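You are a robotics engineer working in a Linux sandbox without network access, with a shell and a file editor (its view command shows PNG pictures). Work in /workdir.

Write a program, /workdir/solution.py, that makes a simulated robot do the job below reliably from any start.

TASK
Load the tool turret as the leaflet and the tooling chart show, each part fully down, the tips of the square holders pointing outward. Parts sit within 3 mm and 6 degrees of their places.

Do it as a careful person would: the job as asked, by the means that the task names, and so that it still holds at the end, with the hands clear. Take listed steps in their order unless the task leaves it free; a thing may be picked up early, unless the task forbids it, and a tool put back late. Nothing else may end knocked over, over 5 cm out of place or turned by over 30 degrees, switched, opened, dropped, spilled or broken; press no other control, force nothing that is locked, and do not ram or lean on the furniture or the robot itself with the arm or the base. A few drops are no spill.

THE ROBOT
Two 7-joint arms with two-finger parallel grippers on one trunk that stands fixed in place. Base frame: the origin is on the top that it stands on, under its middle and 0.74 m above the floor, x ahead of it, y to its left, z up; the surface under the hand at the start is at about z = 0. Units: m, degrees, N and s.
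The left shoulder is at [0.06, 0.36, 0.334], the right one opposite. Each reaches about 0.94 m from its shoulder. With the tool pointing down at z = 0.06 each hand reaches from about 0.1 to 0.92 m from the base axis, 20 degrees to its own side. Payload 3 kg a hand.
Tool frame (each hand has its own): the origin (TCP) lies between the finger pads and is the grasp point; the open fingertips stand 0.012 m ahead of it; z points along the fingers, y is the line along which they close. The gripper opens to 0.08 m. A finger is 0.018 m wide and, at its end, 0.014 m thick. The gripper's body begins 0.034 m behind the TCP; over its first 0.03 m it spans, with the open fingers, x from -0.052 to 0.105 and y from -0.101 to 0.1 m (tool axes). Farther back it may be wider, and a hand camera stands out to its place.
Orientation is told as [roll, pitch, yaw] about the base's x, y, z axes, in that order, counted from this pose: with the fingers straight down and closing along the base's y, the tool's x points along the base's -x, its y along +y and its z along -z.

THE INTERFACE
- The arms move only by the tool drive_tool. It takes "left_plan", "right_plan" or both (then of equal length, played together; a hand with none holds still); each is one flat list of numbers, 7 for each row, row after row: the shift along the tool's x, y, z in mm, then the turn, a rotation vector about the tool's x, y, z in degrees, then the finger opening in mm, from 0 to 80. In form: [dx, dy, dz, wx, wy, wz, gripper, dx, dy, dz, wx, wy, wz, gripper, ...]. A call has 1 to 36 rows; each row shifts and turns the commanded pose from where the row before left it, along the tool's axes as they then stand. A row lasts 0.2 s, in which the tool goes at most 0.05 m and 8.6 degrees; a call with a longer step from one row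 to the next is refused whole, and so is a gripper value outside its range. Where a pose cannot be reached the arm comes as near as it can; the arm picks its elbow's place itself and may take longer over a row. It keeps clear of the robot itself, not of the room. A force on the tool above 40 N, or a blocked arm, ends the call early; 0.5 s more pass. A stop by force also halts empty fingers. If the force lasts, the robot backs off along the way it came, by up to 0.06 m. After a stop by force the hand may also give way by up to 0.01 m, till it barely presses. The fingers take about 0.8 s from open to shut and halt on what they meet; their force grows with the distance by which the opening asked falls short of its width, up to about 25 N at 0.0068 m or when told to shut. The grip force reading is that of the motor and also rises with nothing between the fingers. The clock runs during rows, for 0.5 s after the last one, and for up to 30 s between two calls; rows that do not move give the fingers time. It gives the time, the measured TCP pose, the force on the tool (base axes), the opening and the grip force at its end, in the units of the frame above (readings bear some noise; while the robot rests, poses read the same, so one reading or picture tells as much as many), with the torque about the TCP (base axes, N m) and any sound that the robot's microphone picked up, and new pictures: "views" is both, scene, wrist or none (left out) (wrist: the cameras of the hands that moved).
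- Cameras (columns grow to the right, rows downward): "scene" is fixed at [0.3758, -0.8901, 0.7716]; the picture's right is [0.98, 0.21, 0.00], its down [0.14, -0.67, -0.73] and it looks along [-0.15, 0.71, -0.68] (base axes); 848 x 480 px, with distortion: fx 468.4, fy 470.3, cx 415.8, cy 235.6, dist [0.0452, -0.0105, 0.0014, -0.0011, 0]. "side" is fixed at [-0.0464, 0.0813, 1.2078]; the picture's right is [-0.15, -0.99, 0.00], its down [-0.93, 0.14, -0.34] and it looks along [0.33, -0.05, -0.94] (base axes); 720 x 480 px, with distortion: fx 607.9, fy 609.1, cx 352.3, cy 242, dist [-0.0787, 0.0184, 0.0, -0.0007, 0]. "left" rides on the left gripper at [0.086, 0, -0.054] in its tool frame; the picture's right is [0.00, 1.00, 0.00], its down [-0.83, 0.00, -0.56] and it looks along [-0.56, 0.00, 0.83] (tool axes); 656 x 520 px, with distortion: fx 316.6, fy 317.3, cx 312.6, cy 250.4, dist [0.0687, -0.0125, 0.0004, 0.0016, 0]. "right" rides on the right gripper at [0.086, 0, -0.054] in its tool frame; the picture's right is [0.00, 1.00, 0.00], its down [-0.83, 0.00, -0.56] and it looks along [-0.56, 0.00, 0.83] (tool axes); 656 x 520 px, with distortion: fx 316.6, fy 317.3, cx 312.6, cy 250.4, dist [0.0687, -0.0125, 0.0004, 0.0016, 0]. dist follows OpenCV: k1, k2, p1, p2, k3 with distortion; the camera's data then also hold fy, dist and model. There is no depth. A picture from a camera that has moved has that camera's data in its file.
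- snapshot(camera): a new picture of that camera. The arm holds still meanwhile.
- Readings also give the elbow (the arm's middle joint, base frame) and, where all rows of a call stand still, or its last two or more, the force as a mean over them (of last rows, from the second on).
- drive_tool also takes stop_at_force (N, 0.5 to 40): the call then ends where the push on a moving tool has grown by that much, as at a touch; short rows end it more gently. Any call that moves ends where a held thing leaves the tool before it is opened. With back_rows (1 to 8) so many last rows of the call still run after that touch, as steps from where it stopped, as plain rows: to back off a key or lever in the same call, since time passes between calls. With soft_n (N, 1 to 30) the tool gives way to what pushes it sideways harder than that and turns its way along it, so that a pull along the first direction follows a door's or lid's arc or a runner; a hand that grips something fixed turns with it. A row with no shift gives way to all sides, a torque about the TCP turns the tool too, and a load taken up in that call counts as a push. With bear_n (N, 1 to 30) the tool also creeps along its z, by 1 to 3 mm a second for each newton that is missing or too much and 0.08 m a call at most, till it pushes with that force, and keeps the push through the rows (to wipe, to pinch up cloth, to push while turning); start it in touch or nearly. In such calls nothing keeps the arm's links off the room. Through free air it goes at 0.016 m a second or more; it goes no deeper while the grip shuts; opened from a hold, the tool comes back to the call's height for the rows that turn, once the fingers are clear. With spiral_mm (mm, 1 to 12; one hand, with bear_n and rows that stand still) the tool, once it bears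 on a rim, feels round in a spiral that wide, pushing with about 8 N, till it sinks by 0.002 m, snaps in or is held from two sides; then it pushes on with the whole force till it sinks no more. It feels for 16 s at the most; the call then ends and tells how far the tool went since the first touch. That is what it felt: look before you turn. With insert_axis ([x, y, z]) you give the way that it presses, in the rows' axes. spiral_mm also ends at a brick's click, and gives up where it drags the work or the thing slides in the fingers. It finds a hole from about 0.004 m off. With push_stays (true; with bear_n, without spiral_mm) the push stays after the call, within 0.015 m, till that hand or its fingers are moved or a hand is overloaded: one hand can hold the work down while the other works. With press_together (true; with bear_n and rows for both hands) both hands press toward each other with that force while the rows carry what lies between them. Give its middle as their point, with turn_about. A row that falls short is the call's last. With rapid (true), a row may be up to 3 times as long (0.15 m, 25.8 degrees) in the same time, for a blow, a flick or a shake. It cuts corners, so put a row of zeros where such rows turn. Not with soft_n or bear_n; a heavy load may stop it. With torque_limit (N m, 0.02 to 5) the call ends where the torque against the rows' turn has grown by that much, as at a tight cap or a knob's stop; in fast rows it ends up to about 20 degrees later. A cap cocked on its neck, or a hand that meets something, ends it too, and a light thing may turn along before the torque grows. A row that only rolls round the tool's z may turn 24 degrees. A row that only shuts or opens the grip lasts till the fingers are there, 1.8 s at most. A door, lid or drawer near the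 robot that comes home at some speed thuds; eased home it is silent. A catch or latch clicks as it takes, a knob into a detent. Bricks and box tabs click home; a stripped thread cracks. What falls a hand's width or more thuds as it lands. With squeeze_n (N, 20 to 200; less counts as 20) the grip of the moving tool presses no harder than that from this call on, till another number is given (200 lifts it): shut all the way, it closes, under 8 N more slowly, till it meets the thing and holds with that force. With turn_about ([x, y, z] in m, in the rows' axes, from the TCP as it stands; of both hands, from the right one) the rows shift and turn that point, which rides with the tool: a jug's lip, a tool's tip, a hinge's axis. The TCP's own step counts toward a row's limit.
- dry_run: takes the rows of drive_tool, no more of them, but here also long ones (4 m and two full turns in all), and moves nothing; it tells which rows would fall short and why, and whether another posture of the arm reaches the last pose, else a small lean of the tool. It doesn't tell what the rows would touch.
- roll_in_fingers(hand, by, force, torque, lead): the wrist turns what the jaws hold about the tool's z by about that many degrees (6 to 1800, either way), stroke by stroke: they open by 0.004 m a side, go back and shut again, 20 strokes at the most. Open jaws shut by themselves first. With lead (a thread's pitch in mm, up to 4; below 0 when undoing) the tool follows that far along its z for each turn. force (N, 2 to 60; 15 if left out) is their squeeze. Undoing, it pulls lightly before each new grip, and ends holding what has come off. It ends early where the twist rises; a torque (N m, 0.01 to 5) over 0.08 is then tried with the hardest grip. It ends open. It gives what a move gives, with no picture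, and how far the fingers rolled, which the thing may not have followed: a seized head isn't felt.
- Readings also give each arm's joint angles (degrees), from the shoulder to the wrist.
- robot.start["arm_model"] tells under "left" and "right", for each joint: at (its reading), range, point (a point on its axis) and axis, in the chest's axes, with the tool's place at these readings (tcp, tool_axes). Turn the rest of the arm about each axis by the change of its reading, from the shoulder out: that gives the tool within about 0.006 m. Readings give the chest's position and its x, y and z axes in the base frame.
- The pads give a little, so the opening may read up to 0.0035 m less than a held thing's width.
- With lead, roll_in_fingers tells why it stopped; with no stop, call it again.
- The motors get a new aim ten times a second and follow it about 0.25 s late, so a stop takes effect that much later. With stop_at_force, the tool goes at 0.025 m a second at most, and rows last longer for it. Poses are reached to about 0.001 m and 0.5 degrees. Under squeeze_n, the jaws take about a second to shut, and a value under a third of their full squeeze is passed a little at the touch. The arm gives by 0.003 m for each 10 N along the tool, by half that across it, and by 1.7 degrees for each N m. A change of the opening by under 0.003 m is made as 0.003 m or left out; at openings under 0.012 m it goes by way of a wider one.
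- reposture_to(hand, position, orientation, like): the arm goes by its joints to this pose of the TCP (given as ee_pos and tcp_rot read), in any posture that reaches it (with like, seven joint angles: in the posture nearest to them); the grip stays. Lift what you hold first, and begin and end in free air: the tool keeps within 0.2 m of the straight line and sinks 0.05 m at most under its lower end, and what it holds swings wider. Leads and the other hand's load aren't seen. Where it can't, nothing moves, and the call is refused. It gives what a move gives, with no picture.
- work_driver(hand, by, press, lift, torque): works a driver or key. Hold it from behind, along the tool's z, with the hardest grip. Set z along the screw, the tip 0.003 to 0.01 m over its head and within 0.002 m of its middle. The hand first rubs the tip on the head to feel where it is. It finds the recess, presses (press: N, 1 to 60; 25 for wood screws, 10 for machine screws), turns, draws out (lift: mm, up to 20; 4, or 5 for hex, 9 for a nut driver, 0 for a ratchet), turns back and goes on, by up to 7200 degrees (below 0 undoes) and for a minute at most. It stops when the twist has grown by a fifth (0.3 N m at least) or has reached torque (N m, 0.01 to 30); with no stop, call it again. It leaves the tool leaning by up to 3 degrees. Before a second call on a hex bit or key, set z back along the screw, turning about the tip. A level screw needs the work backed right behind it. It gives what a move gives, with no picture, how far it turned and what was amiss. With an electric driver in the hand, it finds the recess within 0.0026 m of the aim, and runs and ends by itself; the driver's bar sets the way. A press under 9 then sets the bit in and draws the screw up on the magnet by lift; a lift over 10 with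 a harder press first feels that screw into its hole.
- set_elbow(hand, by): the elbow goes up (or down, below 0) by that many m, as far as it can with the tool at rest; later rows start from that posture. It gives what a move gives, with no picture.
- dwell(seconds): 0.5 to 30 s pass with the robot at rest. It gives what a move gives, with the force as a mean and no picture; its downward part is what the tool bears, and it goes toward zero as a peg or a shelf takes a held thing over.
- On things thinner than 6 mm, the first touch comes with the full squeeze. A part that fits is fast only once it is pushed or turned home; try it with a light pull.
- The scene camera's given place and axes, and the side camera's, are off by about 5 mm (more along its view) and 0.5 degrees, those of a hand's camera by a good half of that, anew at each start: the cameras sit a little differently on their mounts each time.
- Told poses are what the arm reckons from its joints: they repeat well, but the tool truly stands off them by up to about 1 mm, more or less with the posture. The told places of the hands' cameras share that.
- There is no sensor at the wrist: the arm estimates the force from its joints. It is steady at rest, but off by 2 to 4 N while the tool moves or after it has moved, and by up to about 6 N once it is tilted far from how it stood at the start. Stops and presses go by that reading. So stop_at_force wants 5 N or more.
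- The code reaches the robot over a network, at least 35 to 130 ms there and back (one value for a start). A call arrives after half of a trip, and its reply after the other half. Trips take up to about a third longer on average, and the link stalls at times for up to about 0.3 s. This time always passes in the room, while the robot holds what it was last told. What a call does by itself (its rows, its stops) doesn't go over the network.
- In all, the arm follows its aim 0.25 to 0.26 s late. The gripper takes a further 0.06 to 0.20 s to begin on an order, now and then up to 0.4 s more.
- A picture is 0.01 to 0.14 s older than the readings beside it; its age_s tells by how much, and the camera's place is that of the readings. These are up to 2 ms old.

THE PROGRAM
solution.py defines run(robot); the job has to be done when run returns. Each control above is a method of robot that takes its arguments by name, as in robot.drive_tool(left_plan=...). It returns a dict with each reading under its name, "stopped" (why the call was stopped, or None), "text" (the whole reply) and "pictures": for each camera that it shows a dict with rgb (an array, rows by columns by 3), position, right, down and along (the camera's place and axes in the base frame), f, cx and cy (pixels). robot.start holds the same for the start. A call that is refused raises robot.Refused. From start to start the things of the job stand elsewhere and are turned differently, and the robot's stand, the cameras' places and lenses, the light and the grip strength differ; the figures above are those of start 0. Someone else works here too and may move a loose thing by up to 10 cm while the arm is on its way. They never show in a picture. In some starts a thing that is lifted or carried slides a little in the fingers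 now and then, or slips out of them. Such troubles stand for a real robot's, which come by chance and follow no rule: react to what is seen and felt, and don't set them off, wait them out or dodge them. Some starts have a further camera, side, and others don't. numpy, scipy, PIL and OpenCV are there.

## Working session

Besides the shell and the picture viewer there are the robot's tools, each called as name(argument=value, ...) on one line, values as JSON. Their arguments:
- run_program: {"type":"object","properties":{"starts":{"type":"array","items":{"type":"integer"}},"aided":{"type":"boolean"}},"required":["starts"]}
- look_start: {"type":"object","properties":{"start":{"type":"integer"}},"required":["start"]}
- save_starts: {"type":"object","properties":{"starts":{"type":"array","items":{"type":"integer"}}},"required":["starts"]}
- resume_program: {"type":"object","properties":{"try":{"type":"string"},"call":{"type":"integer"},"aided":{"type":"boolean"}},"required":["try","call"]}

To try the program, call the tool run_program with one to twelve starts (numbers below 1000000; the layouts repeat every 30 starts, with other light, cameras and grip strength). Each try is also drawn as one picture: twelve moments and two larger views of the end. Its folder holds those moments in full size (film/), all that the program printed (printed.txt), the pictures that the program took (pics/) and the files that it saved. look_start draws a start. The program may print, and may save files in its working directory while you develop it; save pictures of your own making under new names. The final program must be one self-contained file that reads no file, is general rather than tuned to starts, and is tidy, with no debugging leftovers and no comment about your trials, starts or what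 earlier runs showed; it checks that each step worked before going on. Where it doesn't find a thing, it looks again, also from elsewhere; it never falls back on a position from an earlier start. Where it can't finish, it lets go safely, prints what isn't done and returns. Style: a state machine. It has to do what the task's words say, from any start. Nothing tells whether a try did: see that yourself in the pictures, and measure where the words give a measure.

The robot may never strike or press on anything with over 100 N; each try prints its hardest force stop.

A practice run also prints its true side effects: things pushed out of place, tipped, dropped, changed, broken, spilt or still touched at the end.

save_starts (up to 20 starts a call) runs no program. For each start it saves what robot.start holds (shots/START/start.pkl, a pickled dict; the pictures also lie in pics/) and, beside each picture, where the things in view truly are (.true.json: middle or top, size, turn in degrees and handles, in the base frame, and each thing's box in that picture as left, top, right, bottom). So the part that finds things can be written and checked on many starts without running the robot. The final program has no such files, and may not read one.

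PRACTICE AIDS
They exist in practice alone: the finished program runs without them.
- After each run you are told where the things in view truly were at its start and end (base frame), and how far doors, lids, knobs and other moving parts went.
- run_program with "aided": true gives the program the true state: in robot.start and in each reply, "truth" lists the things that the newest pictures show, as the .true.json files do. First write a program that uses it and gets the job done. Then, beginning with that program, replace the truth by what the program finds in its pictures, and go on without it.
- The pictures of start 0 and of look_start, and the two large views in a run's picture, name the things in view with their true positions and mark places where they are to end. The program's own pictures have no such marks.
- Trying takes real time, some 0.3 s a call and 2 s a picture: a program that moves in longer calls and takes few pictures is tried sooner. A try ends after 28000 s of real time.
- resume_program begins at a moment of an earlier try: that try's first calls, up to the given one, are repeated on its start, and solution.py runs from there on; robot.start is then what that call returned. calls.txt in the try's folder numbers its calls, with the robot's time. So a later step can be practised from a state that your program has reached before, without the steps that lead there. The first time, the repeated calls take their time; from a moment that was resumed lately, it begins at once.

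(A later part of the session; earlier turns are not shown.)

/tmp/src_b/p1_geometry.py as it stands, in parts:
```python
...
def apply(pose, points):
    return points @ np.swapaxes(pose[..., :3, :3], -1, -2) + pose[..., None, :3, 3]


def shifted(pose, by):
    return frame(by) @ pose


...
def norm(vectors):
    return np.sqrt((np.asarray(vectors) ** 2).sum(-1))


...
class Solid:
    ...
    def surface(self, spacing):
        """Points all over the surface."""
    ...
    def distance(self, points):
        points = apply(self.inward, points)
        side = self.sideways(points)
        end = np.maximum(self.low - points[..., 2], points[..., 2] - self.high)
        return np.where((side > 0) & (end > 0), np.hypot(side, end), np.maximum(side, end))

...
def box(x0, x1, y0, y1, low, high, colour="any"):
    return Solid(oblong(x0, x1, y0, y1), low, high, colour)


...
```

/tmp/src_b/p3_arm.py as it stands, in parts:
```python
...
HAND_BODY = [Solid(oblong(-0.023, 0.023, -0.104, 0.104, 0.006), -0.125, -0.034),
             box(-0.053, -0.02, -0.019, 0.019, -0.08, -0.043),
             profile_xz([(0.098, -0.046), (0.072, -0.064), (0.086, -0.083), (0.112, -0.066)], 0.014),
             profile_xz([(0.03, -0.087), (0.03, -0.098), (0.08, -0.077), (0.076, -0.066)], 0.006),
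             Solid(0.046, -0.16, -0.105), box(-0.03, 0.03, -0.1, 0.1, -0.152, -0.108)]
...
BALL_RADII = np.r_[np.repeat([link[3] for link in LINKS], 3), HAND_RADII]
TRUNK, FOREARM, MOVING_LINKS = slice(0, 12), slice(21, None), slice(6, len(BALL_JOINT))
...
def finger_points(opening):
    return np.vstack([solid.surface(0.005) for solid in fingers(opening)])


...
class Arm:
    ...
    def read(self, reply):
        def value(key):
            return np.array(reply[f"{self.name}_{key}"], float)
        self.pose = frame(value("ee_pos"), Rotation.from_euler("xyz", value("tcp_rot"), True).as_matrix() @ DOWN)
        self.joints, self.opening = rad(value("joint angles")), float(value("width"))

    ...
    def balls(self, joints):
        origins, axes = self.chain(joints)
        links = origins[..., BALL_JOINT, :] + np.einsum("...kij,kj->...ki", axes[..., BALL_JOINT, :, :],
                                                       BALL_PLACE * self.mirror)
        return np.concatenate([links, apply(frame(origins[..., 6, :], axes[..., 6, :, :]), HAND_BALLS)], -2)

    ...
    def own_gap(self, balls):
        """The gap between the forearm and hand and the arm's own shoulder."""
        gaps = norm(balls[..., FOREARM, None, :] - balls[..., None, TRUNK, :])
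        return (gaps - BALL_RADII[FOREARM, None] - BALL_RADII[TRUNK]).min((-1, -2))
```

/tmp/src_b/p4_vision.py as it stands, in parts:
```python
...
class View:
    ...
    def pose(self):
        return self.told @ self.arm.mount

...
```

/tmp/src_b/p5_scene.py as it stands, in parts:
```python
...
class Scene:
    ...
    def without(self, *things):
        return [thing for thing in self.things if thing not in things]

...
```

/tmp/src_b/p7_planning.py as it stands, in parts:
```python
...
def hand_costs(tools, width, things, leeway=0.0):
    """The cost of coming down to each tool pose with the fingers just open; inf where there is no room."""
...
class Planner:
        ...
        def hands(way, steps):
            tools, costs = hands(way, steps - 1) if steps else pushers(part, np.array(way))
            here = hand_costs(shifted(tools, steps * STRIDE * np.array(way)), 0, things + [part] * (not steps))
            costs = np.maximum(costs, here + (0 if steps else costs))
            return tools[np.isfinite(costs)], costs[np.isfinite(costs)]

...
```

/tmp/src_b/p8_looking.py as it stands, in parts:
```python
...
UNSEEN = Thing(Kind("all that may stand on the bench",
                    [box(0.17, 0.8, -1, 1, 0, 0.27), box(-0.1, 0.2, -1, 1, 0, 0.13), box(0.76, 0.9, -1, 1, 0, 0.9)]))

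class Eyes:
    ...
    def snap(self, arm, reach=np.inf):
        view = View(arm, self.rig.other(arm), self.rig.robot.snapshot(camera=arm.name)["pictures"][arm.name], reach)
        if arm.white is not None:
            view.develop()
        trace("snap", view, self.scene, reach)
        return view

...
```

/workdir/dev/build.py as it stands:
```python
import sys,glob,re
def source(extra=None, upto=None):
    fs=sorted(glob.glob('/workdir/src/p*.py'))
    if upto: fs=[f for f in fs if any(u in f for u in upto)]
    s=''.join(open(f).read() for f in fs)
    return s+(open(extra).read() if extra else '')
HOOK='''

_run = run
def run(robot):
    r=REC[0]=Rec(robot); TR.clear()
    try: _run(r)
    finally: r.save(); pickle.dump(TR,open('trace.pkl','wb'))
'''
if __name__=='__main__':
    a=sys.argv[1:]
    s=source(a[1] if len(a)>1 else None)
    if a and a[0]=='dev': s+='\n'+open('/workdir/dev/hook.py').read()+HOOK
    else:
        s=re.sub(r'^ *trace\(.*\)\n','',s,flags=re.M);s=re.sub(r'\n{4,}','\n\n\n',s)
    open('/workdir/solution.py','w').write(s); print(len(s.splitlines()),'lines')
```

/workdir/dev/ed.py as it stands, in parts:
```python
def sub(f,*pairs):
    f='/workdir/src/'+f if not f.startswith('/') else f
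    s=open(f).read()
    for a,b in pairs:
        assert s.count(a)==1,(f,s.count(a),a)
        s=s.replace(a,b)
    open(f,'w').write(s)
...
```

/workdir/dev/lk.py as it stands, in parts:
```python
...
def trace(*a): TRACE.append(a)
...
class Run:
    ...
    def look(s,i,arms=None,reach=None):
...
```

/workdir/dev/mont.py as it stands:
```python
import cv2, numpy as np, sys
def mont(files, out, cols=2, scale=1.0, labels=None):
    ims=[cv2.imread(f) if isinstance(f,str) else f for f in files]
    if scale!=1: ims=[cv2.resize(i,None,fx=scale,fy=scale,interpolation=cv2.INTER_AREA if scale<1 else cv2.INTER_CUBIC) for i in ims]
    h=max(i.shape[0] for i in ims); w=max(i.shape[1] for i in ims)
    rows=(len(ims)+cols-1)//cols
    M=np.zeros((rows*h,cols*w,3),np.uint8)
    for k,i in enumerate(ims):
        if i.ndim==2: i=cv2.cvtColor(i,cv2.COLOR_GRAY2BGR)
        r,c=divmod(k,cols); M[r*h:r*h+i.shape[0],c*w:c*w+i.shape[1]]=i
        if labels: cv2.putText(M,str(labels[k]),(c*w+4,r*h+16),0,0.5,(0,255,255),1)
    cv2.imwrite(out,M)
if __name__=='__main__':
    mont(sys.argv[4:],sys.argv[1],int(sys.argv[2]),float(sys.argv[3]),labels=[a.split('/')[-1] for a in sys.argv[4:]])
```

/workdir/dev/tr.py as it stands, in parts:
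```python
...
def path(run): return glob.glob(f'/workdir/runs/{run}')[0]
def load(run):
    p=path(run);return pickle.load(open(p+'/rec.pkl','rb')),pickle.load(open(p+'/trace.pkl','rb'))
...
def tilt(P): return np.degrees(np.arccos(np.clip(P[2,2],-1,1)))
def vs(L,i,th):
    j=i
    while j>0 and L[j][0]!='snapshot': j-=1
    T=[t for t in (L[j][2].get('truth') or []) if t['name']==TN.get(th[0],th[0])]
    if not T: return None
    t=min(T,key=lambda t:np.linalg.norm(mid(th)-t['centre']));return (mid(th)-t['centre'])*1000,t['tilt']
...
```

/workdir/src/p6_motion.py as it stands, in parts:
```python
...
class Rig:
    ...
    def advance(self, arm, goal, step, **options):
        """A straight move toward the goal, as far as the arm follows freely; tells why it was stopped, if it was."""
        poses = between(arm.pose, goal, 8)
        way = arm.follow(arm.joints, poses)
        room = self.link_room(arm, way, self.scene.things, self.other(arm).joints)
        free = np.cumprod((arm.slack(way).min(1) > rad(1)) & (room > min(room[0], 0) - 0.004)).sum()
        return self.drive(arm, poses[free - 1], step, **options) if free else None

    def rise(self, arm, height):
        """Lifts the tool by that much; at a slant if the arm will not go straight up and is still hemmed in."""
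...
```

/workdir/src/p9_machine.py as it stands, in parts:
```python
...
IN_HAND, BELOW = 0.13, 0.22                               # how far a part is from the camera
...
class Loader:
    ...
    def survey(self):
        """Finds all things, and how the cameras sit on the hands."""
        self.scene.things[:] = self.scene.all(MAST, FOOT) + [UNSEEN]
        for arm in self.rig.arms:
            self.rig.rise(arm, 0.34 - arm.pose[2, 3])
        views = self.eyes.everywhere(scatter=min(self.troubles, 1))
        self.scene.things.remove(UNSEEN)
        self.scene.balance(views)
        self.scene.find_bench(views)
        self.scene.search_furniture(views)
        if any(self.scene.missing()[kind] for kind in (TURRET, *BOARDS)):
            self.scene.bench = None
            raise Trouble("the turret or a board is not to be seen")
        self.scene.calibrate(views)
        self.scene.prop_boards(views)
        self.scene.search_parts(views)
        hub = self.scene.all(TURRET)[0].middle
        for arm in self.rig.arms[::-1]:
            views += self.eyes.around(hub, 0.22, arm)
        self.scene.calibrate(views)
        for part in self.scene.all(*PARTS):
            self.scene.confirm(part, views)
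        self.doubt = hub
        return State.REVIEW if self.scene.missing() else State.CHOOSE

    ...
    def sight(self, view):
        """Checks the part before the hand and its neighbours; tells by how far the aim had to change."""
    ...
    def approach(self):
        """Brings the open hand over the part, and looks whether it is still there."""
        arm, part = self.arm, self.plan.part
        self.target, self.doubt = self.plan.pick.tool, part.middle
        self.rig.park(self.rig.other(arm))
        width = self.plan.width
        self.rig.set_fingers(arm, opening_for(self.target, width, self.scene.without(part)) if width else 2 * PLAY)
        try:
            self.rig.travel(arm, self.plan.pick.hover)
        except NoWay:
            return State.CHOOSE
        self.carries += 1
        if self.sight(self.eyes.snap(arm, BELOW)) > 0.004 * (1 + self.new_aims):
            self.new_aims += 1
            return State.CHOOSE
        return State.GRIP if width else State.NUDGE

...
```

View /workdir/runs/039_start265/film.png

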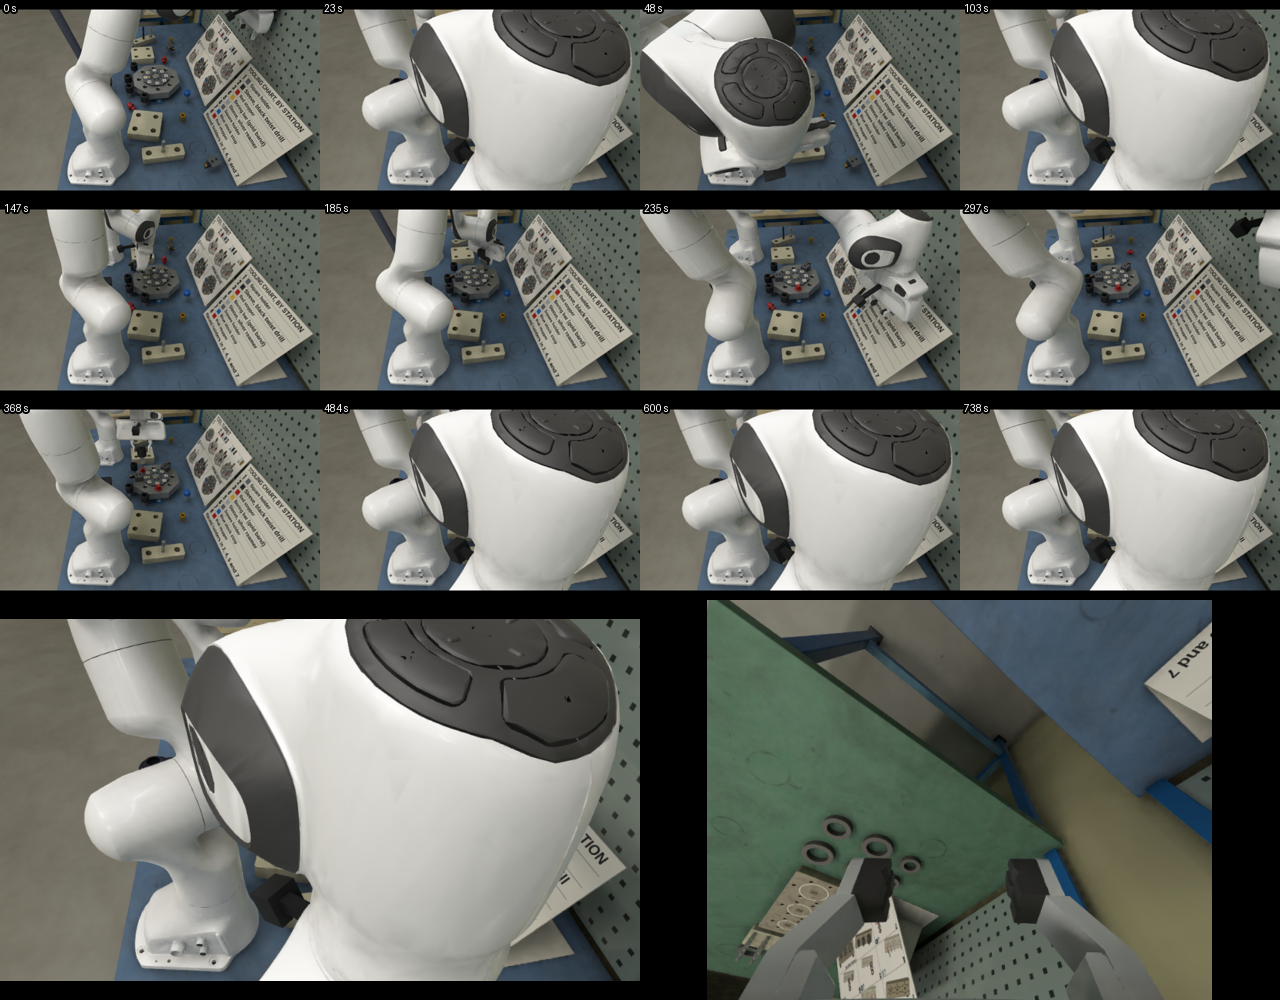

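```bash
cd /workdir/dev; export OMP_NUM_THREADS=1; python - <<'E'
from lk import *
rows={}
for p in sorted(glob.glob('/workdir/runs/03[189]*')):
    L,T=TRM.load(p.split('/')[-1])
    b=[t[4]['bench'] for t in T if t[2]=='snap' and t[4]['bench'] is not None][0]
    s=L[0][2]
    xm=max((r[2][h+'_ee_pos'][0] for r in L[3:46] if isinstance(r[2],dict) and 'left_ee_pos' in r[2] for h in('left','right')))
    print(p[-3:],'wall %.3f'%(b[:,0].max()+0.015),'start',s['left_ee_pos'],s['right_ee_pos'],s['left_tcp_rot'],xm)
r=Run('039_start266')
v,sc,arm=r.look(60)
arm.read(r.L[62][2])
names=['body','box','cam','bracket','flange','top']
for t in sc.things:
    for n,solid in zip(names,HAND_BODY):
        d=t.distance(apply(arm.pose,solid.surface(0.003))).min()
        if d<0.02: print(t.kind.name,n,round(d,4))
    d=t.distance(apply(arm.pose,finger_points(round(arm.opening,3)))).min()
    if d<0.02: print(t.kind.name,'fingers',round(d,4))
    b=arm.balls(arm.joints)[MOVING_LINKS];d=t.distance(b)-BALL_RADII[MOVING_LINKS]
    if d.min()<0.04: print(t.kind.name,'link',d.argmin()+6,round(d.min(),4))
print('own',arm.own_gap(arm.balls(arm.joints)))
print(r.L[62][2]['text'][:900])
print([ (t[0],t[3]['tool'][:3,3]) for t in r.T if t[2]=='plan'][:2])
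for k in range(108,118):
    x=r.L[k][2];print(k,r.L[k][0],x.get('right_ee_pos'),x.get('right_tcp_rot'),x.get('right_force'),x.get('right_joint angles'),x.get('stopped'))
E
python lk.py 039_start266 60 -f
```

```text
220 wall 0.785 start [0.5501, 0.4026, 0.2921] [0.4806, -0.0653, 0.3684] [0.0, 0.0, 0.0] 0.5496
221 wall 0.775 start [0.4842, 0.0234, 0.3645] [0.3414, -0.4108, 0.2898] [0.0, 0.0, 0.0] 0.4838
222 wall 0.775 start [0.4771, -0.0895, 0.3571] [0.2944, -0.4359, 0.3452] [-0.1, -0.1, 0.1] 0.5734
223 wall 0.780 start [0.5614, 0.0147, 0.3007] [0.4628, -0.4491, 0.3234] [0.1, -0.1, 0.1] 0.5616
224 wall 0.725 start [0.5588, 0.4023, 0.3216] [0.4809, -0.0628, 0.3586] [0.0, 0.0, 0.0] 0.5589
225 wall 0.775 start [0.4819, 0.3293, 0.3336] [0.6514, -0.1269, 0.3285] [0.0, 0.0, 0.0] 0.5421
226 wall 0.780 start [0.6546, 0.1943, 0.3141] [0.4733, -0.2991, 0.2911] [0.0, 0.0, 0.1] 0.655
227 wall 0.775 start [0.3224, 0.4608, 0.3707] [0.558, 0.0846, 0.3228] [0.0, 0.0, 0.0] 0.5949
228 wall 0.725 start [0.4369, 0.512, 0.3752] [0.5504, 0.1018, 0.3341] [0.0, 0.0, 0.0] 0.5564
229 wall 0.780 start [0.4345, 0.3883, 0.3476] [0.5527, 0.0197, 0.3165] [0.1, -0.1, 0.0] 0.5594
250 wall 0.785 start [0.5226, 0.4518, 0.296] [0.534, -0.1254, 0.3065] [0.0, 0.0, 0.0] 0.5226
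251 wall 0.780 start [0.5211, 0.0056, 0.3687] [0.4603, -0.3963, 0.2999] [0.0, 0.0, 0.0] 0.484
252 wall 0.785 start [0.4854, -0.0038, 0.368] [0.3537, -0.416, 0.3681] [0.0, -0.1, 0.0] 0.5718
253 wall 0.775 start [0.4846, 0.025, 0.2681] [0.4595, -0.4901, 0.3038] [0.0, 0.0, 0.1] 0.4851
254 wall 0.735 start [0.5544, 0.4089, 0.289] [0.547, -0.1193, 0.2749] [0.0, 0.0, -0.1] 0.5543
255 wall 0.785 start [0.5206, 0.3906, 0.3569] [0.5546, -0.0779, 0.3382] [0.0, 0.1, 0.0] 0.5204
256 wall 0.780 start [0.5609, 0.1234, 0.3401] [0.561, -0.3822, 0.3459] [0.0, 0.0, 0.1] 0.5416
257 wall 0.780 start [0.3743, 0.5581, 0.3054] [0.5566, 0.0589, 0.3527] [0.0, 0.0, 0.0] 0.5994
258 wall 0.730 start [0.4271, 0.5187, 0.3458] [0.4851, 0.0056, 0.3522] [0.0, 0.0, 0.0] 0.5581
259 wall 0.785 start [0.484, 0.4658, 0.2663] [0.5824, -0.0634, 0.3106] [0.0, 0.0, -0.1] 0.5548
260 wall 0.780 start [0.5756, 0.2064, 0.3531] [0.5971, -0.2126, 0.304] [-0.1, 0.0, -0.1] 0.5756
261 wall 0.785 start [0.3336, 0.4542, 0.3182] [0.5523, 0.0928, 0.3216] [0.0, 0.0, 0.0] 0.5921
262 wall 0.780 start [0.5749, 0.196, 0.2858] [0.5894, -0.2375, 0.3161] [0.0, 0.0, 0.0] 0.5745
263 wall 0.730 start [0.4482, 0.4168, 0.3504] [0.5456, -0.1092, 0.333] [0.0, 0.0, -0.1] 0.5032
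264 wall 0.780 start [0.6673, 0.177, 0.3227] [0.4272, -0.3311, 0.3686] [0.0, 0.0, 0.0] 0.4841
265 wall 0.730 start [0.4267, 0.4493, 0.3751] [0.6602, -0.0324, 0.3275] [0.0, 0.0, 0.1] 0.6665
266 wall 0.765 start [0.6537, 0.12, 0.3572] [0.5546, -0.3948, 0.3737] [0.0, -0.1, 0.1] 0.5718
267 wall 0.775 start [0.4053, 0.5418, 0.3754] [0.5419, 0.0998, 0.3049] [0.0, -0.1, 0.0] 0.5537
268 wall 0.775 start [0.3759, 0.5759, 0.3213] [0.5139, 0.0096, 0.3117] [0.0, 0.0, 0.1] 0.5969
269 wall 0.775 start [0.5785, 0.2311, 0.3624] [0.5047, -0.1509, 0.3311] [0.0, 0.0, 0.0] 0.5785
turret cam -0.0033
round holder fingers 0.0102
own 0.08409103199465309
clock: 142.8
left_ee_pos: [0.2266, 0.7167, 0.4219]
left_tcp_rot: [0.0, -0.1, 51.8]
left_force: [-0.7, 2.8, 0.5]
left_wrist_torque: [-0.43, -0.05, 0.1]
left_width: 0.08
left_finger_force: 0.1
left_joint angles: [-65.3, -30.0, 0.3, 135.1, 0.1, 74.9, -13.3]
left_elbow: [0.0241, 0.281, 0.649]
right_ee_pos: [0.2235, -0.307, 0.0877]
right_tcp_rot: [-0.1, -44.0, 171.0]
right_force: [-2.5, -1.9, 2.1]
right_wrist_torque: [-0.03, -0.11, 0.16]
right_width: 0.0549
right_finger_force: 0.1
right_joint angles: [0.6, -1.3, 7.3, 167.9, 14.2, 56.9, -175.6]
right_elbow: [0.1342, -0.349, 0.6519]
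right joints allow a turn about the tool's z of: [290.0, -30.0]
chest position: [-0.0001, -0.0, 0.334]
chest axes: [[1.0, 0.0, 0.0], [0.0, 1.0, 0.0], [0.0, 0.0, 1.0]]
stops so far: 1, the hardest at 40 N
stopped in row 12 (right hand): the force on the tool passed its limit at 40 N (the readings are from after the s
[(52, array([ 0.22, -0.31,  0.06])), (105, array([ 0.22, -0.31,  0.06]))]
108 reposture_to [0.22, -0.3085, 0.137] [0.4, -45.0, 156.0] [-0.3, -1.6, 4.1] [0.4, -14.9, 0.3, 170.6, 18.3, 67.7, -169.2] None
109 snapshot None None None None None
110 drive_tool [0.2181, -0.308, 0.1369] [-0.2, -45.2, 155.8] [-0.9, -1.1, 4.1] [0.3, -15.1, 0.0, 171.0, 18.8, 67.7, -169.5] None
111 drive_tool [0.2191, -0.3081, 0.0616] [-0.5, -44.9, 156.0] [0.7, -2.3, 2.3] [2.0, 4.6, 0.8, 168.9, 24.8, 50.8, -176.6] None
112 snapshot None None None None None
113 drive_tool [0.2192, -0.3081, 0.0617] [-0.5, -44.9, 156.0] [0.5, -2.1, 2.5] [2.0, 4.6, 0.8, 168.9, 24.8, 50.7, -176.5] None
114 drive_tool [0.2194, -0.3076, 0.1371] [-0.5, -44.9, 156.0] [-0.3, -2.2, -0.8] [0.7, -15.3, -0.3, 171.0, 18.9, 67.5, -169.5] None
115 snapshot None None None None None
116 reposture_to [0.3001, -0.4818, 0.1575] [-2.7, -46.5, 117.1] [-1.0, 1.2, -1.9] [-25.1, -2.2, -14.7, 152.1, 19.5, 74.1, -168.5] None
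117 reposture_to [0.1781, -0.7072, 0.1652] [0.2, -45.1, 75.0] [1.0, 1.0, -2.6] [-56.2, 11.0, -24.0, 133.1, 21.0, 80.7, -168.3] None
```

```bash
cd /workdir/dev; export OMP_NUM_THREADS=1; python - <<'E'
from ed import sub
sub('p8_looking.py',('box(-0.1, 0.2, -1, 1, 0, 0.13), box(0.76, 0.9, -1, 1, 0, 0.9)]','box(-0.1, 0.2, -1, 1, 0, 0.13), box(0.7, 0.9, -1, 1, 0, 0.9)]'))
sub('p9_machine.py',
('''            self.rig.rise(arm, 0.34 - arm.pose[2, 3])
''','''            self.rig.rise(arm, 0.34 - arm.pose[2, 3])
            if arm.pose[0, 3] > 0.56:
                self.rig.advance(arm, shifted(arm.pose, (0.54 - arm.pose[0, 3]) * X), 0.03)
'''),
('''        if self.sight(self.eyes.snap(arm, BELOW)) > 0.004 * (1 + self.new_aims):
            self.new_aims += 1
''','''        change = self.sight(self.eyes.snap(arm, BELOW))
        cramped = np.isinf(hand_costs(self.target[None], width, self.scene.without(part), 0.0005 * self.new_aims)[0])
        if cramped or change > 0.004 * (1 + self.new_aims):
            self.new_aims += 1
'''),
('''        """Finds all things, and how the cameras sit on the hands."""''','''        """Draws the hands up and back, then finds all things, and how the cameras sit on the hands."""'''))
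E
cat sh.py; python tr.py 039_start262 -r | grep -B14 -A3 "stops 3" | cut -c1-170 | head -60
```

```text
import sys,glob,os,pickle,numpy as np,re
import tr as TRM
np.set_printoptions(precision=1,suppress=True,linewidth=200)
for p in sorted(sum((glob.glob('/workdir/runs/'+a+'*') for a in sys.argv[1:]),[])):
    L,T=TRM.load(os.path.basename(p));m=pl=None;n=0
    for i,cpu,tag,*x in T:
        if tag=='measure': m=(i,x)
        if tag=='plan' and x[0]: pl=x[0]
        if tag=='lower' and x[1]>0.003:
            arm=pl['arm'];seq=[]
            for k in range(m[0]+1,i+3):
                r=L[k][2]
                if L[k][0]=='drive_tool' and isinstance(r,dict): seq.append(f"{k}:z{r[arm+'_ee_pos'][2]*1000:.0f} F{np.array(r[arm+'_force'])}{'S' if r['stopped'] else ''}")
            print(os.path.basename(p),i,m[1][0][0][:8],'short %.0f'%(x[1]*1000),TRM.err(L,m[0],m[1][0]),' '.join(seq))
145 register [-0.   0.6  0.8] 0.69
145 measure [0.43 0.89 0.76] d [ 0.2  0.  -0. ] rot 0.0 err[ 0.4 -1.  -0.2] tilt 0.1/1
147 lower short -0.2 [0. 0. 0.] 
150 register [ 0.4 -0.9  0.2] 0.71
150 == PLAN round holder [438.   7.  34.] tilt 0 left lean 15 cost 2.2 job 2 q [  15   16   25  131   12   39 -116]
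162 grip 0.039 0.0387
164 measure [0.5  0.92 0.2 ] d [ 1.3  0.4 -2.3] rot 0.0 err[-17.2 -12.5  -1.8] tilt 0.1/43
164 measure [0.54 0.96 0.61] d [17.1 11.4 -1.1] rot 37.7 err[-1.4 -1.5 -0.6] tilt 37.8/43
168 register [ 0.4 -0.8  0.7] 0.79
168 measure [0.27 0.98 0.69] d [-0.2 -0.1 -0.1] rot 0.0 err[-1.   2.1  0.2] tilt 0.2/5
171 register [ 0.4 -2.1  1. ] 0.73
171 measure [0.34 0.98 0.71] d [-0.  -0.   0.1] rot 0.0 err[-1.8  3.6 -0.5] tilt 0.2/5
174 lower short 31.8 [0. 0. 0.] 
177 lower short 29.6 [0. 0. 0.] 
177 !! TROUBLE the round holder stops 30 mm short
179 measure [0.25 0.96 0.63] d [0.3 0.1 1.8] rot 0.0 err[-0.9  1.6  1.3] tilt 0.1/5
181 register [ 0.6 -0.3  0.6] 0.78
181 measure [0.25 0.97 0.66] d [ 0.1  0.  -0.2] rot 0.0 err[-1.2  1.2  0. ] tilt 0.1/5
184 register [ 0.6 -2.   0.9] 0.75
184 measure [0.32 0.97 0.66] d [-0.1 -0.   0. ] rot 0.0 err[-1.8  3.3 -0.6] tilt 0.3/5
187 lower short 31.8 [0. 0. 0.] 
190 lower short 30.7 [0. 0. 0.] 
190 !! TROUBLE the round holder stops 31 mm short
192 measure [0.24 0.96 0.77] d [-0.3 -0.2  0.1] rot 0.0 err[-0.8  0.9 -0.1] tilt 0.1/3
196 measure [0.32 0.92 0.73] d [-0.4  0.8  0.3] rot 0.0 err[-0.5  0.  -0.1] tilt 0.1/3
199 lower short 0.7 [0. 0. 0.] 
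```

```bash
cd /workdir/dev; export OMP_NUM_THREADS=1; python tr.py 039_start264 -r | grep -B14 -A22 "stops 23" | cut -c1-170 | head -60; echo; python tr.py 039_start266 363 398 -r | cut -c1-170
```

```text
342 lower short -0.3 [0. 0. 0.] 
345 register [-0.5 -0.1 -0. ] 0.85
345 == PLAN twist drill [319. 291.  62.] tilt 0 right lean 15 cost 2.2 job 2 q [ 41  36  29 100  -8  39 -49]
353 grip 0.012 0.0116
355 measure [0.07 0.52 0.44] d [-0.   0.3  0.4] rot 0.0 err[-0.7  2.3 28.1] tilt 0.3/0
355 measure [0.07 0.52 0.44] d [-0.   0.3  0.4] rot 0.0 err[-0.7  2.3 28.1] tilt 0.3/0
360 register [-0.2  0.1 -0.1] 0.82
360 measure [0.06 0.56 0.55] d [ 0.8  0.1 -1.1] rot 0.0 err[-1.3 -0.6 27. ] tilt 0.1/1
360 measure [0.06 0.56 0.55] d [ 0.8  0.1 -1.1] rot 0.0 err[-1.3 -0.6 27. ] tilt 0.1/1
363 register [-0.5  0.3  0.1] 0.83
363 measure [0.04 0.55 0.5 ] d [ 0.4  1.1 -1.4] rot 0.0 err[ 0.6  0.4 25.5] tilt 0.2/1
363 measure [0.04 0.55 0.5 ] d [ 0.4  1.1 -1.4] rot 0.0 err[ 0.6  0.4 25.5] tilt 0.2/1
366 lower short 25.3 [0. 0. 0.] 
369 lower short 23.1 [0. 0. 0.] 
369 !! TROUBLE the twist drill stops 23 mm short
371 measure [0.06 0.59 0.51] d [ 1.   0.1 -1.3] rot 0.0 err[ 1.2  1.4 22.6] tilt 0.2/1
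371 measure [0.06 0.59 0.51] d [ 1.   0.1 -1.3] rot 0.0 err[ 1.2  1.4 22.6] tilt 0.2/1
373 register [-0.5  0.2 -0.3] 0.81
373 measure [0.04 0.59 0.51] d [-0.1  0.1  0. ] rot 0.0 err[ 1.8  1.3 22.7] tilt 0.2/1
373 measure [0.04 0.59 0.51] d [-0.1  0.1  0. ] rot 0.0 err[ 1.8  1.3 22.7] tilt 0.2/1
376 !! TROUBLE the right hand was stopped on its way
378 measure [-0.02  0.57  0.49] d [-0.  -0.2  0.2] rot 0.0 err[ 2.1  1.9 22.9] tilt 0.4/3
378 measure [-0.02  0.57  0.49] d [-0.  -0.2  0.2] rot 0.0 err[ 2.1  1.9 22.9] tilt 0.4/3
381 measure [0.02 0.4  0.25] d [ 0.4  0.  -0.2] rot 0.0 err[-3.  -2.2 22. ] tilt 14.8/12
381 measure [0.46 0.64 0.33] d [  1.8   3.8 -20. ] rot 12.5 err[-1.5  1.6  2.2] tilt 10.8/12
383 measure [0.59 0.78 0.33] d [-0.3 -0.2 -0. ] rot 0.0 err[-1.4  2.   2.3] tilt 15.2/22
383 measure [0.59 0.78 0.33] d [-0.3 -0.2 -0. ] rot 0.0 err[-1.4  2.   2.3] tilt 15.2/22
386 lower short -0.5 [0. 0. 0.] 
389 confirm twist drill [-0.47  0.25  0.35] moved [-27.9  -6.6 112. ] err[ 33.9 -14.1  51.3] tilt 165.0/90
389 --REVIEW cpu 169 real 1352
398 confirm twist drill [-0.83  0.07  0.06] moved [-0.9  0.2 -0. ] err[ 33.  -14.2  51.3] tilt 165.0/90
398 == PLAN twist drill [508. 310.   6.] tilt 90 left lean 30 cost 7.9 job 2 q [ 38  12 -26 148 130  13  43]
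406 grip 0.012 0.0112
408 measure [0.69 0.81 0.61] d [-0.8  0.2  0.1] rot 0.0 err[ 0.4 -0.6 -0.5] tilt 90.2/90
419 register [0. 0. 0.] 0.0
419 measure [0.26 0.95 0.7 ] d [-0.2  0.2 -1.7] rot 0.0 err[ 0.2  0.2 -2.8] tilt 0.1/0
422 register [0. 0. 0.] 0.0

363 register [-0.1  0.1  0.5] 0.66
363 == PLAN round holder [178. 259.  34.] tilt 0 right lean 15 cost 2.9 job 5 q [ 49  29  29 116  -2  29 -56]
372 grip 0.039 0.0388
374 measure [0.54 0.97 0.55] d [-0.6 -0.   0.1] rot 0.0 err[-1.3  3.7 -0.2] tilt 0.5/1
374 measure [0.54 0.97 0.55] d [-0.6 -0.   0.1] rot 0.0 err[-1.3  3.7 -0.2] tilt 0.5/1
378 register [-1.   0.2  0.4] 0.71
378 measure [0.65 0.96 0.52] d [0.1 0.1 0. ] rot 0.0 err[-2.1  2.6 -0.7] tilt 0.1/1
378 measure [0.65 0.96 0.52] d [0.1 0.1 0. ] rot 0.0 err[-2.1  2.6 -0.7] tilt 0.1/1
381 register [-0.2 -0.1  0.7] 0.64
381 measure [0.49 0.97 0.6 ] d [-0.1 -0.2 -0.1] rot 0.0 err[-3.1  2.  -1.5] tilt 0.1/1
381 measure [0.49 0.97 0.6 ] d [-0.1 -0.2 -0.1] rot 0.0 err[-3.1  2.  -1.5] tilt 0.1/1
384 lower short 31.1 [0. 0. 0.] 
387 lower short 13.5 [0. 0. 0.] 
387 !! TROUBLE the round holder stops 14 mm short
389 measure [0.7  0.96 0.51] d [-0.   0.3  0.3] rot 0.0 err[-2.3  1.3 -0.1] tilt 0.2/3
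389 measure [0.66 0.95 0.68] d [ 2.  -1.7  0.9] rot 1.5 err[-0.4 -0.7  0.4] tilt 1.7/3
391 register [-0.9  0.4  0.1] 0.71
391 measure [0.63 0.96 0.67] d [-0.1 -0.4 -0.3] rot 0.0 err[ 0.9 -0.8  0.9] tilt 0.2/1
394 register [ 0.  -0.1  1.2] 0.66
394 measure [0.45 0.97 0.7 ] d [-0.   0.6  0.6] rot 0.0 err[ 0.1 -0.4  0. ] tilt 0.3/1
396 lower short 0.1 [0. 0. 0.] 
calls 577 cpu 221 real 1603
```

```bash
cd /workdir/dev; cat mt.py; echo ----; cat sw.py; echo ----; cat ax.py; sed -n 1,302p ../src/p4_vision.py | sed -n '/^class Evidence/,$p'
```

```text
"""replay the in-hand measurements of runs: mt.py RUN... ; prints those that are off or were changed"""
from lk import *
def one(r,i,verbose=False):
    v,sc,arm=r.look(i);load=arm.load;before=v.tool@load.pose;TRACE.clear();t=time.time()
    verdict=sc.measure(load,v);P=v.tool@load.pose
    a,b=TRM.vs(r.L,i,(load.kind.name,before)),TRM.vs(r.L,i,(load.kind.name,P))
    if b is None: return None
    def bad(P,x): return norm(x[0])>3.5 or min(abs(TRM.tilt(P)-x[1]),abs(180-TRM.tilt(P)-x[1]))>4
    swung=norm(rotvec(P[:3,:3]@before[:3,:3].T))>0.001
    if bad(P,b) or swung or verbose:
        print(os.path.basename(r.p),i,load.kind.name,'BAD' if bad(P,b) else 'ok ','was',np.round(a[0],1),f'{TRM.tilt(before):.0f}','now',np.round(b[0],1),f'{TRM.tilt(P):.0f}/{b[1]}',np.array(TRACE[0][2][2:]),np.array(verdict[2:]),flush=True)
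    if verbose:
        for x in TRACE:
            if x[0]=='swung': print('    ',np.round(TRM.vs(r.L,i,(load.kind.name,x[1].pose))[0],1),f'{TRM.tilt(x[1].pose):.0f}',np.array(x[2][1:]))
    return TRACE[0][2].edges,time.time()-t
if __name__=='__main__':
    if sys.argv[-1].isdigit():
        r=Run(sys.argv[1])
        for i in sys.argv[2:]: one(r,int(i),True)
    else:
      for run in sys.argv[1:]:
        r=Run(run);R=np.array([x for i,s in r.snaps.items() if s[3]['load'] for x in [one(r,i)] if x])
        print(run,len(R),'edges<0.6: %.2f'%(R[:,0]<0.6).mean(),'time %.1f'%R[:,1].sum(),flush=True)
----
"""list recorded in-hand measurements where the swing search changed the pose, or the result is off"""
import sys,glob,os,pickle,numpy as np
import tr as TRM
from scipy.spatial.transform import Rotation as R
np.set_printoptions(precision=2,suppress=True,linewidth=200)
for p in sorted(glob.glob('/workdir/runs/'+sys.argv[1]+'*')):
    if not os.path.exists(p+'/trace.pkl'): continue
    try: L,T=TRM.load(os.path.basename(p))
    except Exception as e: continue
    M={}
    for i,cpu,tag,*x in T:
        if tag=='measure' and len(x)>2: M.setdefault(i,[]).append(x)
    for i,m in M.items():
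        a,b=m[0],m[-1]
        va,vb=TRM.vs(L,i,a[0]),TRM.vs(L,i,b[0])
        if va is None: continue
        rot=np.degrees(np.linalg.norm(R.from_matrix(b[0][1][:3,:3]@a[0][1][:3,:3].T).as_rotvec()))
        def e(x,v): return np.linalg.norm(v[0]),min(abs(TRM.tilt(x[0][1])-v[1]),abs(180-TRM.tilt(x[0][1])-v[1]))
        ea,eb=e(a,va),e(b,vb)
        bad=eb[0]>4 or eb[1]>4
        if rot>0.1 or bad:
            print(os.path.basename(p),i,a[0][0][:8],'BAD' if bad else 'ok ','nominal err %.1f %.0f'%ea,'edges %.2f match %.2f'%(a[1][3],a[1][2]),'shift %.1f'%(1000*np.linalg.norm(TRM.mid(a[0])-TRM.mid((a[0][0],a[2])))),'| rot %.0f err %.1f %.0f edges %.2f match %.2f'%(rot,*eb,b[1][3],b[1][2]))
----
"""per lift: the angle between sight and the load's axis (nominal), first-measure edges, and what came of it"""
import sys,glob,os,pickle,numpy as np
import tr as TRM
from scipy.spatial.transform import Rotation as R
np.set_printoptions(precision=2,suppress=True,linewidth=200)
rows=[]
for p in sorted(sum((glob.glob('/workdir/runs/'+a+'*') for a in sys.argv[1:]),[])):
    if not os.path.exists(p+'/trace.pkl'): continue
    L,T=TRM.load(os.path.basename(p));M={};arms={}
    for i,cpu,tag,*x in T:
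        if tag=='measure' and len(x)>2: M.setdefault(i,[]).append(x)
        if tag=='snap': arms[i]=x[0]['arm']
    for i,m in M.items():
        a,b=m[0],m[-1]
        if a[0][0] not in('round holder','sleeve','stock stop','red stopper','square holder'): continue
        va,vb=TRM.vs(L,i,a[0]),TRM.vs(L,i,b[0])
        if va is None or L[i][0]!='snapshot': continue
        cam=np.array(L[i][2]['pictures'][arms[i]]['position'])
        def ang(x): s=cam-TRM.mid(x[0]);return np.degrees(np.arccos(s@x[0][1][:3,2]/np.linalg.norm(s)))
        rot=np.degrees(np.linalg.norm(R.from_matrix(b[0][1][:3,:3]@a[0][1][:3,:3].T).as_rotvec()))
        def e(x,v): return np.linalg.norm(v[0]),min(abs(TRM.tilt(x[0][1])-v[1]),abs(180-TRM.tilt(x[0][1])-v[1]))
        ea,eb=e(a,va),e(b,vb)
        rows.append((a[0][0],ang(a),a[1][3],ea[1],rot,eb[1]))
        if (rot>4 or (ang(a)<32 and ea[1]>4)): print(os.path.basename(p),i,a[0][0][:8],'sight %.0f -> %.0f'%(ang(a),ang(b)),'nominal err %.1f %.0f'%ea,'edges %.2f match %.2f'%(a[1][3],a[1][2]),'| rot %.0f err %.1f %.0f edges %.2f match %.2f'%(rot,*eb,b[1][3],b[1][2]))
for k in('round holder','sleeve','stock stop','red stopper','square holder'):
    A=np.array([r[1:] for r in rows if r[0]==k])
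    for lo,hi in((0,15),(15,25),(25,35),(35,50),(50,70),(70,180)):
        B=A[(A[:,0]>=lo)&(A[:,0]<hi)&(A[:,2]<3)]
        if len(B): print(k,lo,hi,'n',len(B),'edges pct',np.percentile(B[:,1],(0,10,50,90)),'false',(B[:,4]>5).sum())
class Evidence:
    """Weighs poses of things near a place against the nearest views that show it."""

    def __init__(self, views, place, radius, grain, things, count):
        around = place + min(radius / 2, 0.15) * SPHERE
        shown = {view: (view.flags_at(view.project(around)) > 0).mean() for view in views if view.depth(place) > 0.04}
        self.views = sorted((view for view in shown if shown[view] > 0.3),
                            key=lambda view: norm(view.pose[:3, 3] - place) / shown[view])[:count]
        self.patches = [Patch(view, place, radius, grain, things) for view in self.views]
        self.grain = grain

    def weigh(self, solids, poses):
        """The area that poses would newly explain, the share of it in their own area, and their colour match."""
        covered, matched, taken = sum((patch.tally(solids, poses) for patch in self.patches), np.zeros((3, len(poses))))
        return ((matched - taken - 0.15 * (covered - matched)) * self.grain ** 2,
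                (matched - taken) / (covered + 8), matched / (covered + 8))

    def climb(self, kind, poses, ways, step, chance):
        """The best pose that random steps of dwindling length lead to from the given ones."""
        shapes = kind.shapes(poses[0]) if kind in PARTS else kind.solids
        for keep in (6, 4, 3, 2, 2, 2, 1, 1, 1, 1):
            changes = chance.normal(0, step, (len(poses), 8 + 16 // len(poses), len(ways))) @ ways
            changes[:, 0] = 0
            tries = moved(poses[:, None], kind.key.middle, changes)
            gains = self.weigh(shapes, tries.reshape(-1, 4, 4))[0].reshape(len(poses), -1)
            poses = tries[np.arange(len(poses)), gains.argmax(1)][np.argsort(-gains.max(1))[:keep]]
            step *= 0.76
        return poses[0]
```

```bash
cd /workdir/dev; export OMP_NUM_THREADS=1; sed -n '1,/^class Evidence/p' ../src/p4_vision.py | sed -n '/^class Edges/,$p'; python - <<'E'
import sys,glob,os,pickle,numpy as np
import tr as TRM
np.set_printoptions(precision=2,suppress=True,linewidth=200)
rows={}
for p in sorted(glob.glob('/workdir/runs/0[23]*')):
    if not os.path.exists(p+'/trace.pkl') or int(p.split('/')[-1][:3])<22: continue
    L,T=TRM.load(os.path.basename(p));M={}
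    for i,cpu,tag,*x in T:
        if tag=='measure' and len(x)>2: M.setdefault(i,[]).append(x)
    for i,m in M.items():
        a,b=m[0],m[-1];va,vb=TRM.vs(L,i,a[0]),TRM.vs(L,i,b[0])
        if va is None: continue
        e=lambda x,v:(np.linalg.norm(v[0]),min(abs(TRM.tilt(x[0][1])-v[1]),abs(180-TRM.tilt(x[0][1])-v[1])))
        rows.setdefault(a[0][0],[]).append((*e(a,va),*e(b,vb),*a[1][1:]))
        if a[0][0] in('twist drill','reamer','boring bar') and e(a,va)[0]>5: print(p[-12:],i,a[0][0],va[0],va[1],a[1][1:],'->',vb[0],b[1][1:])
for k,A in rows.items():
    A=np.array(A);g=(A[:,0]<3.5)&(A[:,1]<3)
    print(k,len(A),'good',g.sum(),'match pct',np.percentile(A[g,5],(0,1,5,50)),'edges',np.percentile(A[g,6],(0,1,5,25,50)),'final bad',((A[:,2]>4)|(A[:,3]>3.5)).sum())
E
python lk.py 039_start264 355 360 363 419
```

```text
class Edges:
    """The edges that a view shows near the outline of a thing."""

    def __init__(self, view, thing, things, reach):
        self.view = view
        self.points, self.normals, colours = view.outline(thing, things)
        reach = max(2.0, reach * view.focal[0] / max(view.depth(thing.middle), 0.05))
        offsets = np.arange(-int(2 * reach) - 3, int(2 * reach) + 4) / 2
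        pixels = view.project(apply(thing.pose, self.points))
        lines = pixels[:, None] + offsets[:, None] * self.normals[:, None]
        along = (self.normals[:, ::-1] * (1, -1))[:, None]
        shades = sum(ndimage.map_coordinates(view.shades, np.broadcast_arrays(
            *np.moveaxis(lines + k * along, -1, 0)[::-1, ..., None], np.arange(3)), order=1, mode="nearest")
            for k in (-1, 0, 1)) / 3
        slopes = norm(shades[:, 2:] - shades[:, :-2])
        before, slope, after = slopes[:, :-2], slopes[:, 1:-1], slopes[:, 2:]
        inside, outside = (view.flags_at(lines[:, 2:-2] + k * self.normals[:, None]) for k in (-2, 2))
        strength = slope / (shades[:, 2:-2, 0] + 0.15)
        likeness = ((slope >= before) & (slope > after) & (inside > 0) & (outside > 0) & (strength > 0.035)
                    ) * np.where(inside & colours[:, None], 1, 0.3)
        merit = (likeness * np.where(outside & colours[:, None], 0.5, 1) * np.sqrt(strength)
                 * np.exp(-(offsets[2:-2] / reach) ** 2))
        best = np.arange(len(pixels)), merit.argmax(1)
        peak = (after - before)[best] / np.maximum(2 * (2 * slope - before - after)[best], 1e-6)
        self.found = pixels + (offsets[2:-2][best[1]] + np.clip(peak, -0.5, 0.5) / 2)[:, None] * self.normals
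        self.weights = (merit[best] > 0) * np.minimum(strength[best] / 0.12, 1)
        self.likeness, self.slack = likeness[best], reach / 4

    def errors(self, pose):
        """How many pixels the edges lie outside the outline of the thing at that pose."""
        return ((self.found - self.view.project(apply(pose, self.points))) * self.normals).sum(1)

    def met(self, pose):
        """How well, from 0 to 1, each point of that outline lies on an edge."""
        return self.weights * self.likeness * np.exp(-(self.errors(pose) / self.slack) ** 2 / 8)


def adjust(edges, poses, count):
    """Parameters, of about unit size, for which poses(parameters) make the outlines meet the edges."""
    def errors(parameters):
        return np.concatenate([edge.errors(pose) for edge, pose in zip(edges, poses(parameters))])
    weights = np.concatenate([edge.weights for edge in edges])
    slack = np.concatenate([edge.weights * 0 + edge.slack for edge in edges])
    parameters = np.zeros(count)
    start = errors(parameters)
    slopes = np.column_stack([errors(step) - start for step in np.eye(count) * 0.01]) / 0.01
    for _ in range(8):
        weighted = slopes.T * weights / (1 + ((start + slopes @ parameters) / slack) ** 2)
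        parameters = -np.linalg.solve(weighted @ slopes + 2 * np.eye(count), weighted @ start)
    return parameters


def fit(thing, views, things, ways, reach=0.004):
    """Moves the thing in the given ways onto its edges; tells what share of its outline is on one."""
    for reach in np.geomspace(reach, 0.001, 4 + int(reach / 0.008))[:-1].tolist() + [0.001] * 2:
        edges = [Edges(view, thing, things, reach) for view in views]
        def posed(parameters):
            return moved(thing.pose, thing.kind.middle, 0.004 * parameters @ ways)
        thing.pose = posed(adjust(edges, lambda parameters: itertools.repeat(posed(parameters)), len(ways)))
    met = np.concatenate([edge.met(thing.pose) for edge in edges])
    return met.sum() / (len(met) + 5)


class Patch:
    """The colours that a view shows around a place, and how far known things account for them."""

    def __init__(self, view, place, radius, grain, things):
        rim = np.clip(view.project(place + 1.1 * radius * SPHERE), 0, view.size)
        stride = grain * view.focal[0] / view.depth(place)
        pixels = np.stack(np.meshgrid(*map(np.arange, rim.min(0), rim.max(0), (stride, stride))), -1).reshape(-1, 2)
        rays, local = view.rays(pixels).T, apply(inverse(view.pose), place[None])
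        pixels = pixels[(norm(np.cross(rays, local)) < radius * norm(rays)) & (view.flags_at(pixels) > 0)]
        self.camera, self.rays, self.flags = view.pose, view.rays(pixels), view.flags_at(pixels)
        self.depth, expected = view.expect(things, pixels) if len(pixels) else (np.zeros(0), self.flags)
        shadow = (expected == flag("bench")) & (self.flags & flag("navy") > 0)
        self.explained = np.float32((self.flags & expected > 0)
                                    * np.select([expected == flag("any"), shadow], [0.7, 0.5], 1))

    def tally(self, solids, poses):
        """For each pose: how many samples it covers, matches in colour, and takes from known things."""
        depth, flags = paint(solids, inverse(poses) @ self.camera, self.rays)
        covered = depth < self.depth
        return np.array([covered.sum(-1), (covered & (flags & self.flags > 0)).sum(-1),
                         covered @ self.explained])


class Evidence:
023_start135 434 twist drill [ 1.45  1.31 -5.05] 0 [0.63 0.79 0.53] -> [ 1.45  1.31 -5.05] [0.63 0.79 0.53]
023_start135 438 twist drill [ 1.26 -0.16 -5.08] 0 [0.16 0.93 0.69] -> [ 1.26 -0.16 -5.08] [0.16 0.93 0.69]
023_start135 441 twist drill [ 0.6  -0.46 -5.32] 0 [0.25 0.97 0.62] -> [ 0.6  -0.46 -5.32] [0.25 0.97 0.62]
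025_start137 1578 twist drill [ -0.75  -4.65 -33.33] 0 [0.09 0.74 0.44] -> [-1.07 -4.8  -1.43] [0.36 0.93 0.71]
025_start137 1582 twist drill [-4.73  2.8  -0.75] 4 [0.21 0.93 0.78] -> [-4.73  2.8  -0.75] [0.21 0.93 0.78]
025_start137 1585 twist drill [-4.77  3.47 -1.  ] 3 [0.44 0.95 0.77] -> [-4.77  3.47 -1.  ] [0.44 0.95 0.77]
025_start138 758 twist drill [-2.64 -3.41 -3.72] 0 [0.51 0.81 0.66] -> [-2.64 -3.41 -3.72] [0.51 0.81 0.66]
030_start219 414 twist drill [-4.79 -2.42  0.55] 0 [0.53 0.88 0.6 ] -> [-4.79 -2.42  0.55] [0.53 0.88 0.6 ]
031_start229 378 twist drill [-3.23  3.46 -3.83] 0 [0.29 0.93 0.68] -> [-3.23  3.46 -3.83] [0.29 0.93 0.68]
031_start229 381 twist drill [-2.83  3.87 -3.95] 0 [0.28 0.93 0.65] -> [-2.83  3.87 -3.95] [0.28 0.93 0.65]
039_start264 355 twist drill [-0.7   2.31 28.07] 0 [0.07 0.52 0.44] -> [-0.7   2.31 28.07] [0.07 0.52 0.44]
039_start264 360 twist drill [-1.28 -0.6  27.03] 1 [0.06 0.56 0.55] -> [-1.28 -0.6  27.03] [0.06 0.56 0.55]
039_start264 363 twist drill [ 0.61  0.42 25.53] 1 [0.04 0.55 0.5 ] -> [ 0.61  0.42 25.53] [0.04 0.55 0.5 ]
039_start264 371 twist drill [ 1.23  1.36 22.63] 1 [0.06 0.59 0.51] -> [ 1.23  1.36 22.63] [0.06 0.59 0.51]
039_start264 373 twist drill [ 1.76  1.32 22.66] 1 [0.04 0.59 0.51] -> [ 1.76  1.32 22.66] [0.04 0.59 0.51]
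039_start264 378 twist drill [ 2.1   1.87 22.87] 3 [-0.02  0.57  0.49] -> [ 2.1   1.87 22.87] [-0.02  0.57  0.49]
039_start264 381 twist drill [-2.96 -2.19 21.99] 12 [0.02 0.4  0.25] -> [-1.53  1.56  2.18] [0.46 0.64 0.33]
square holder 449 good 421 match pct [0.24 0.36 0.45 0.77] edges [0.34 0.39 0.44 0.51 0.57] final bad 10
stock stop 182 good 176 match pct [0.56 0.67 0.78 0.88] edges [0.49 0.51 0.57 0.65 0.72] final bad 3
red stopper 431 good 398 match pct [0.78 0.83 0.87 0.92] edges [0.4  0.62 0.65 0.74 0.78] final bad 31
round holder 863 good 802 match pct [0.44 0.85 0.9  0.96] edges [0.29 0.44 0.49 0.57 0.62] final bad 52
sleeve 381 good 369 match pct [0.81 0.84 0.89 0.93] edges [0.49 0.52 0.59 0.67 0.72] final bad 12
boring bar 168 good 166 match pct [0.75 0.77 0.81 0.92] edges [0.42 0.5  0.59 0.65 0.68] final bad 0
reamer 165 good 158 match pct [0.87 0.91 0.95 0.98] edges [0.56 0.56 0.61 0.67 0.71] final bad 2
twist drill 182 good 146 match pct [0.56 0.64 0.73 0.88] edges [0.41 0.42 0.54 0.63 0.68] final bad 24
```

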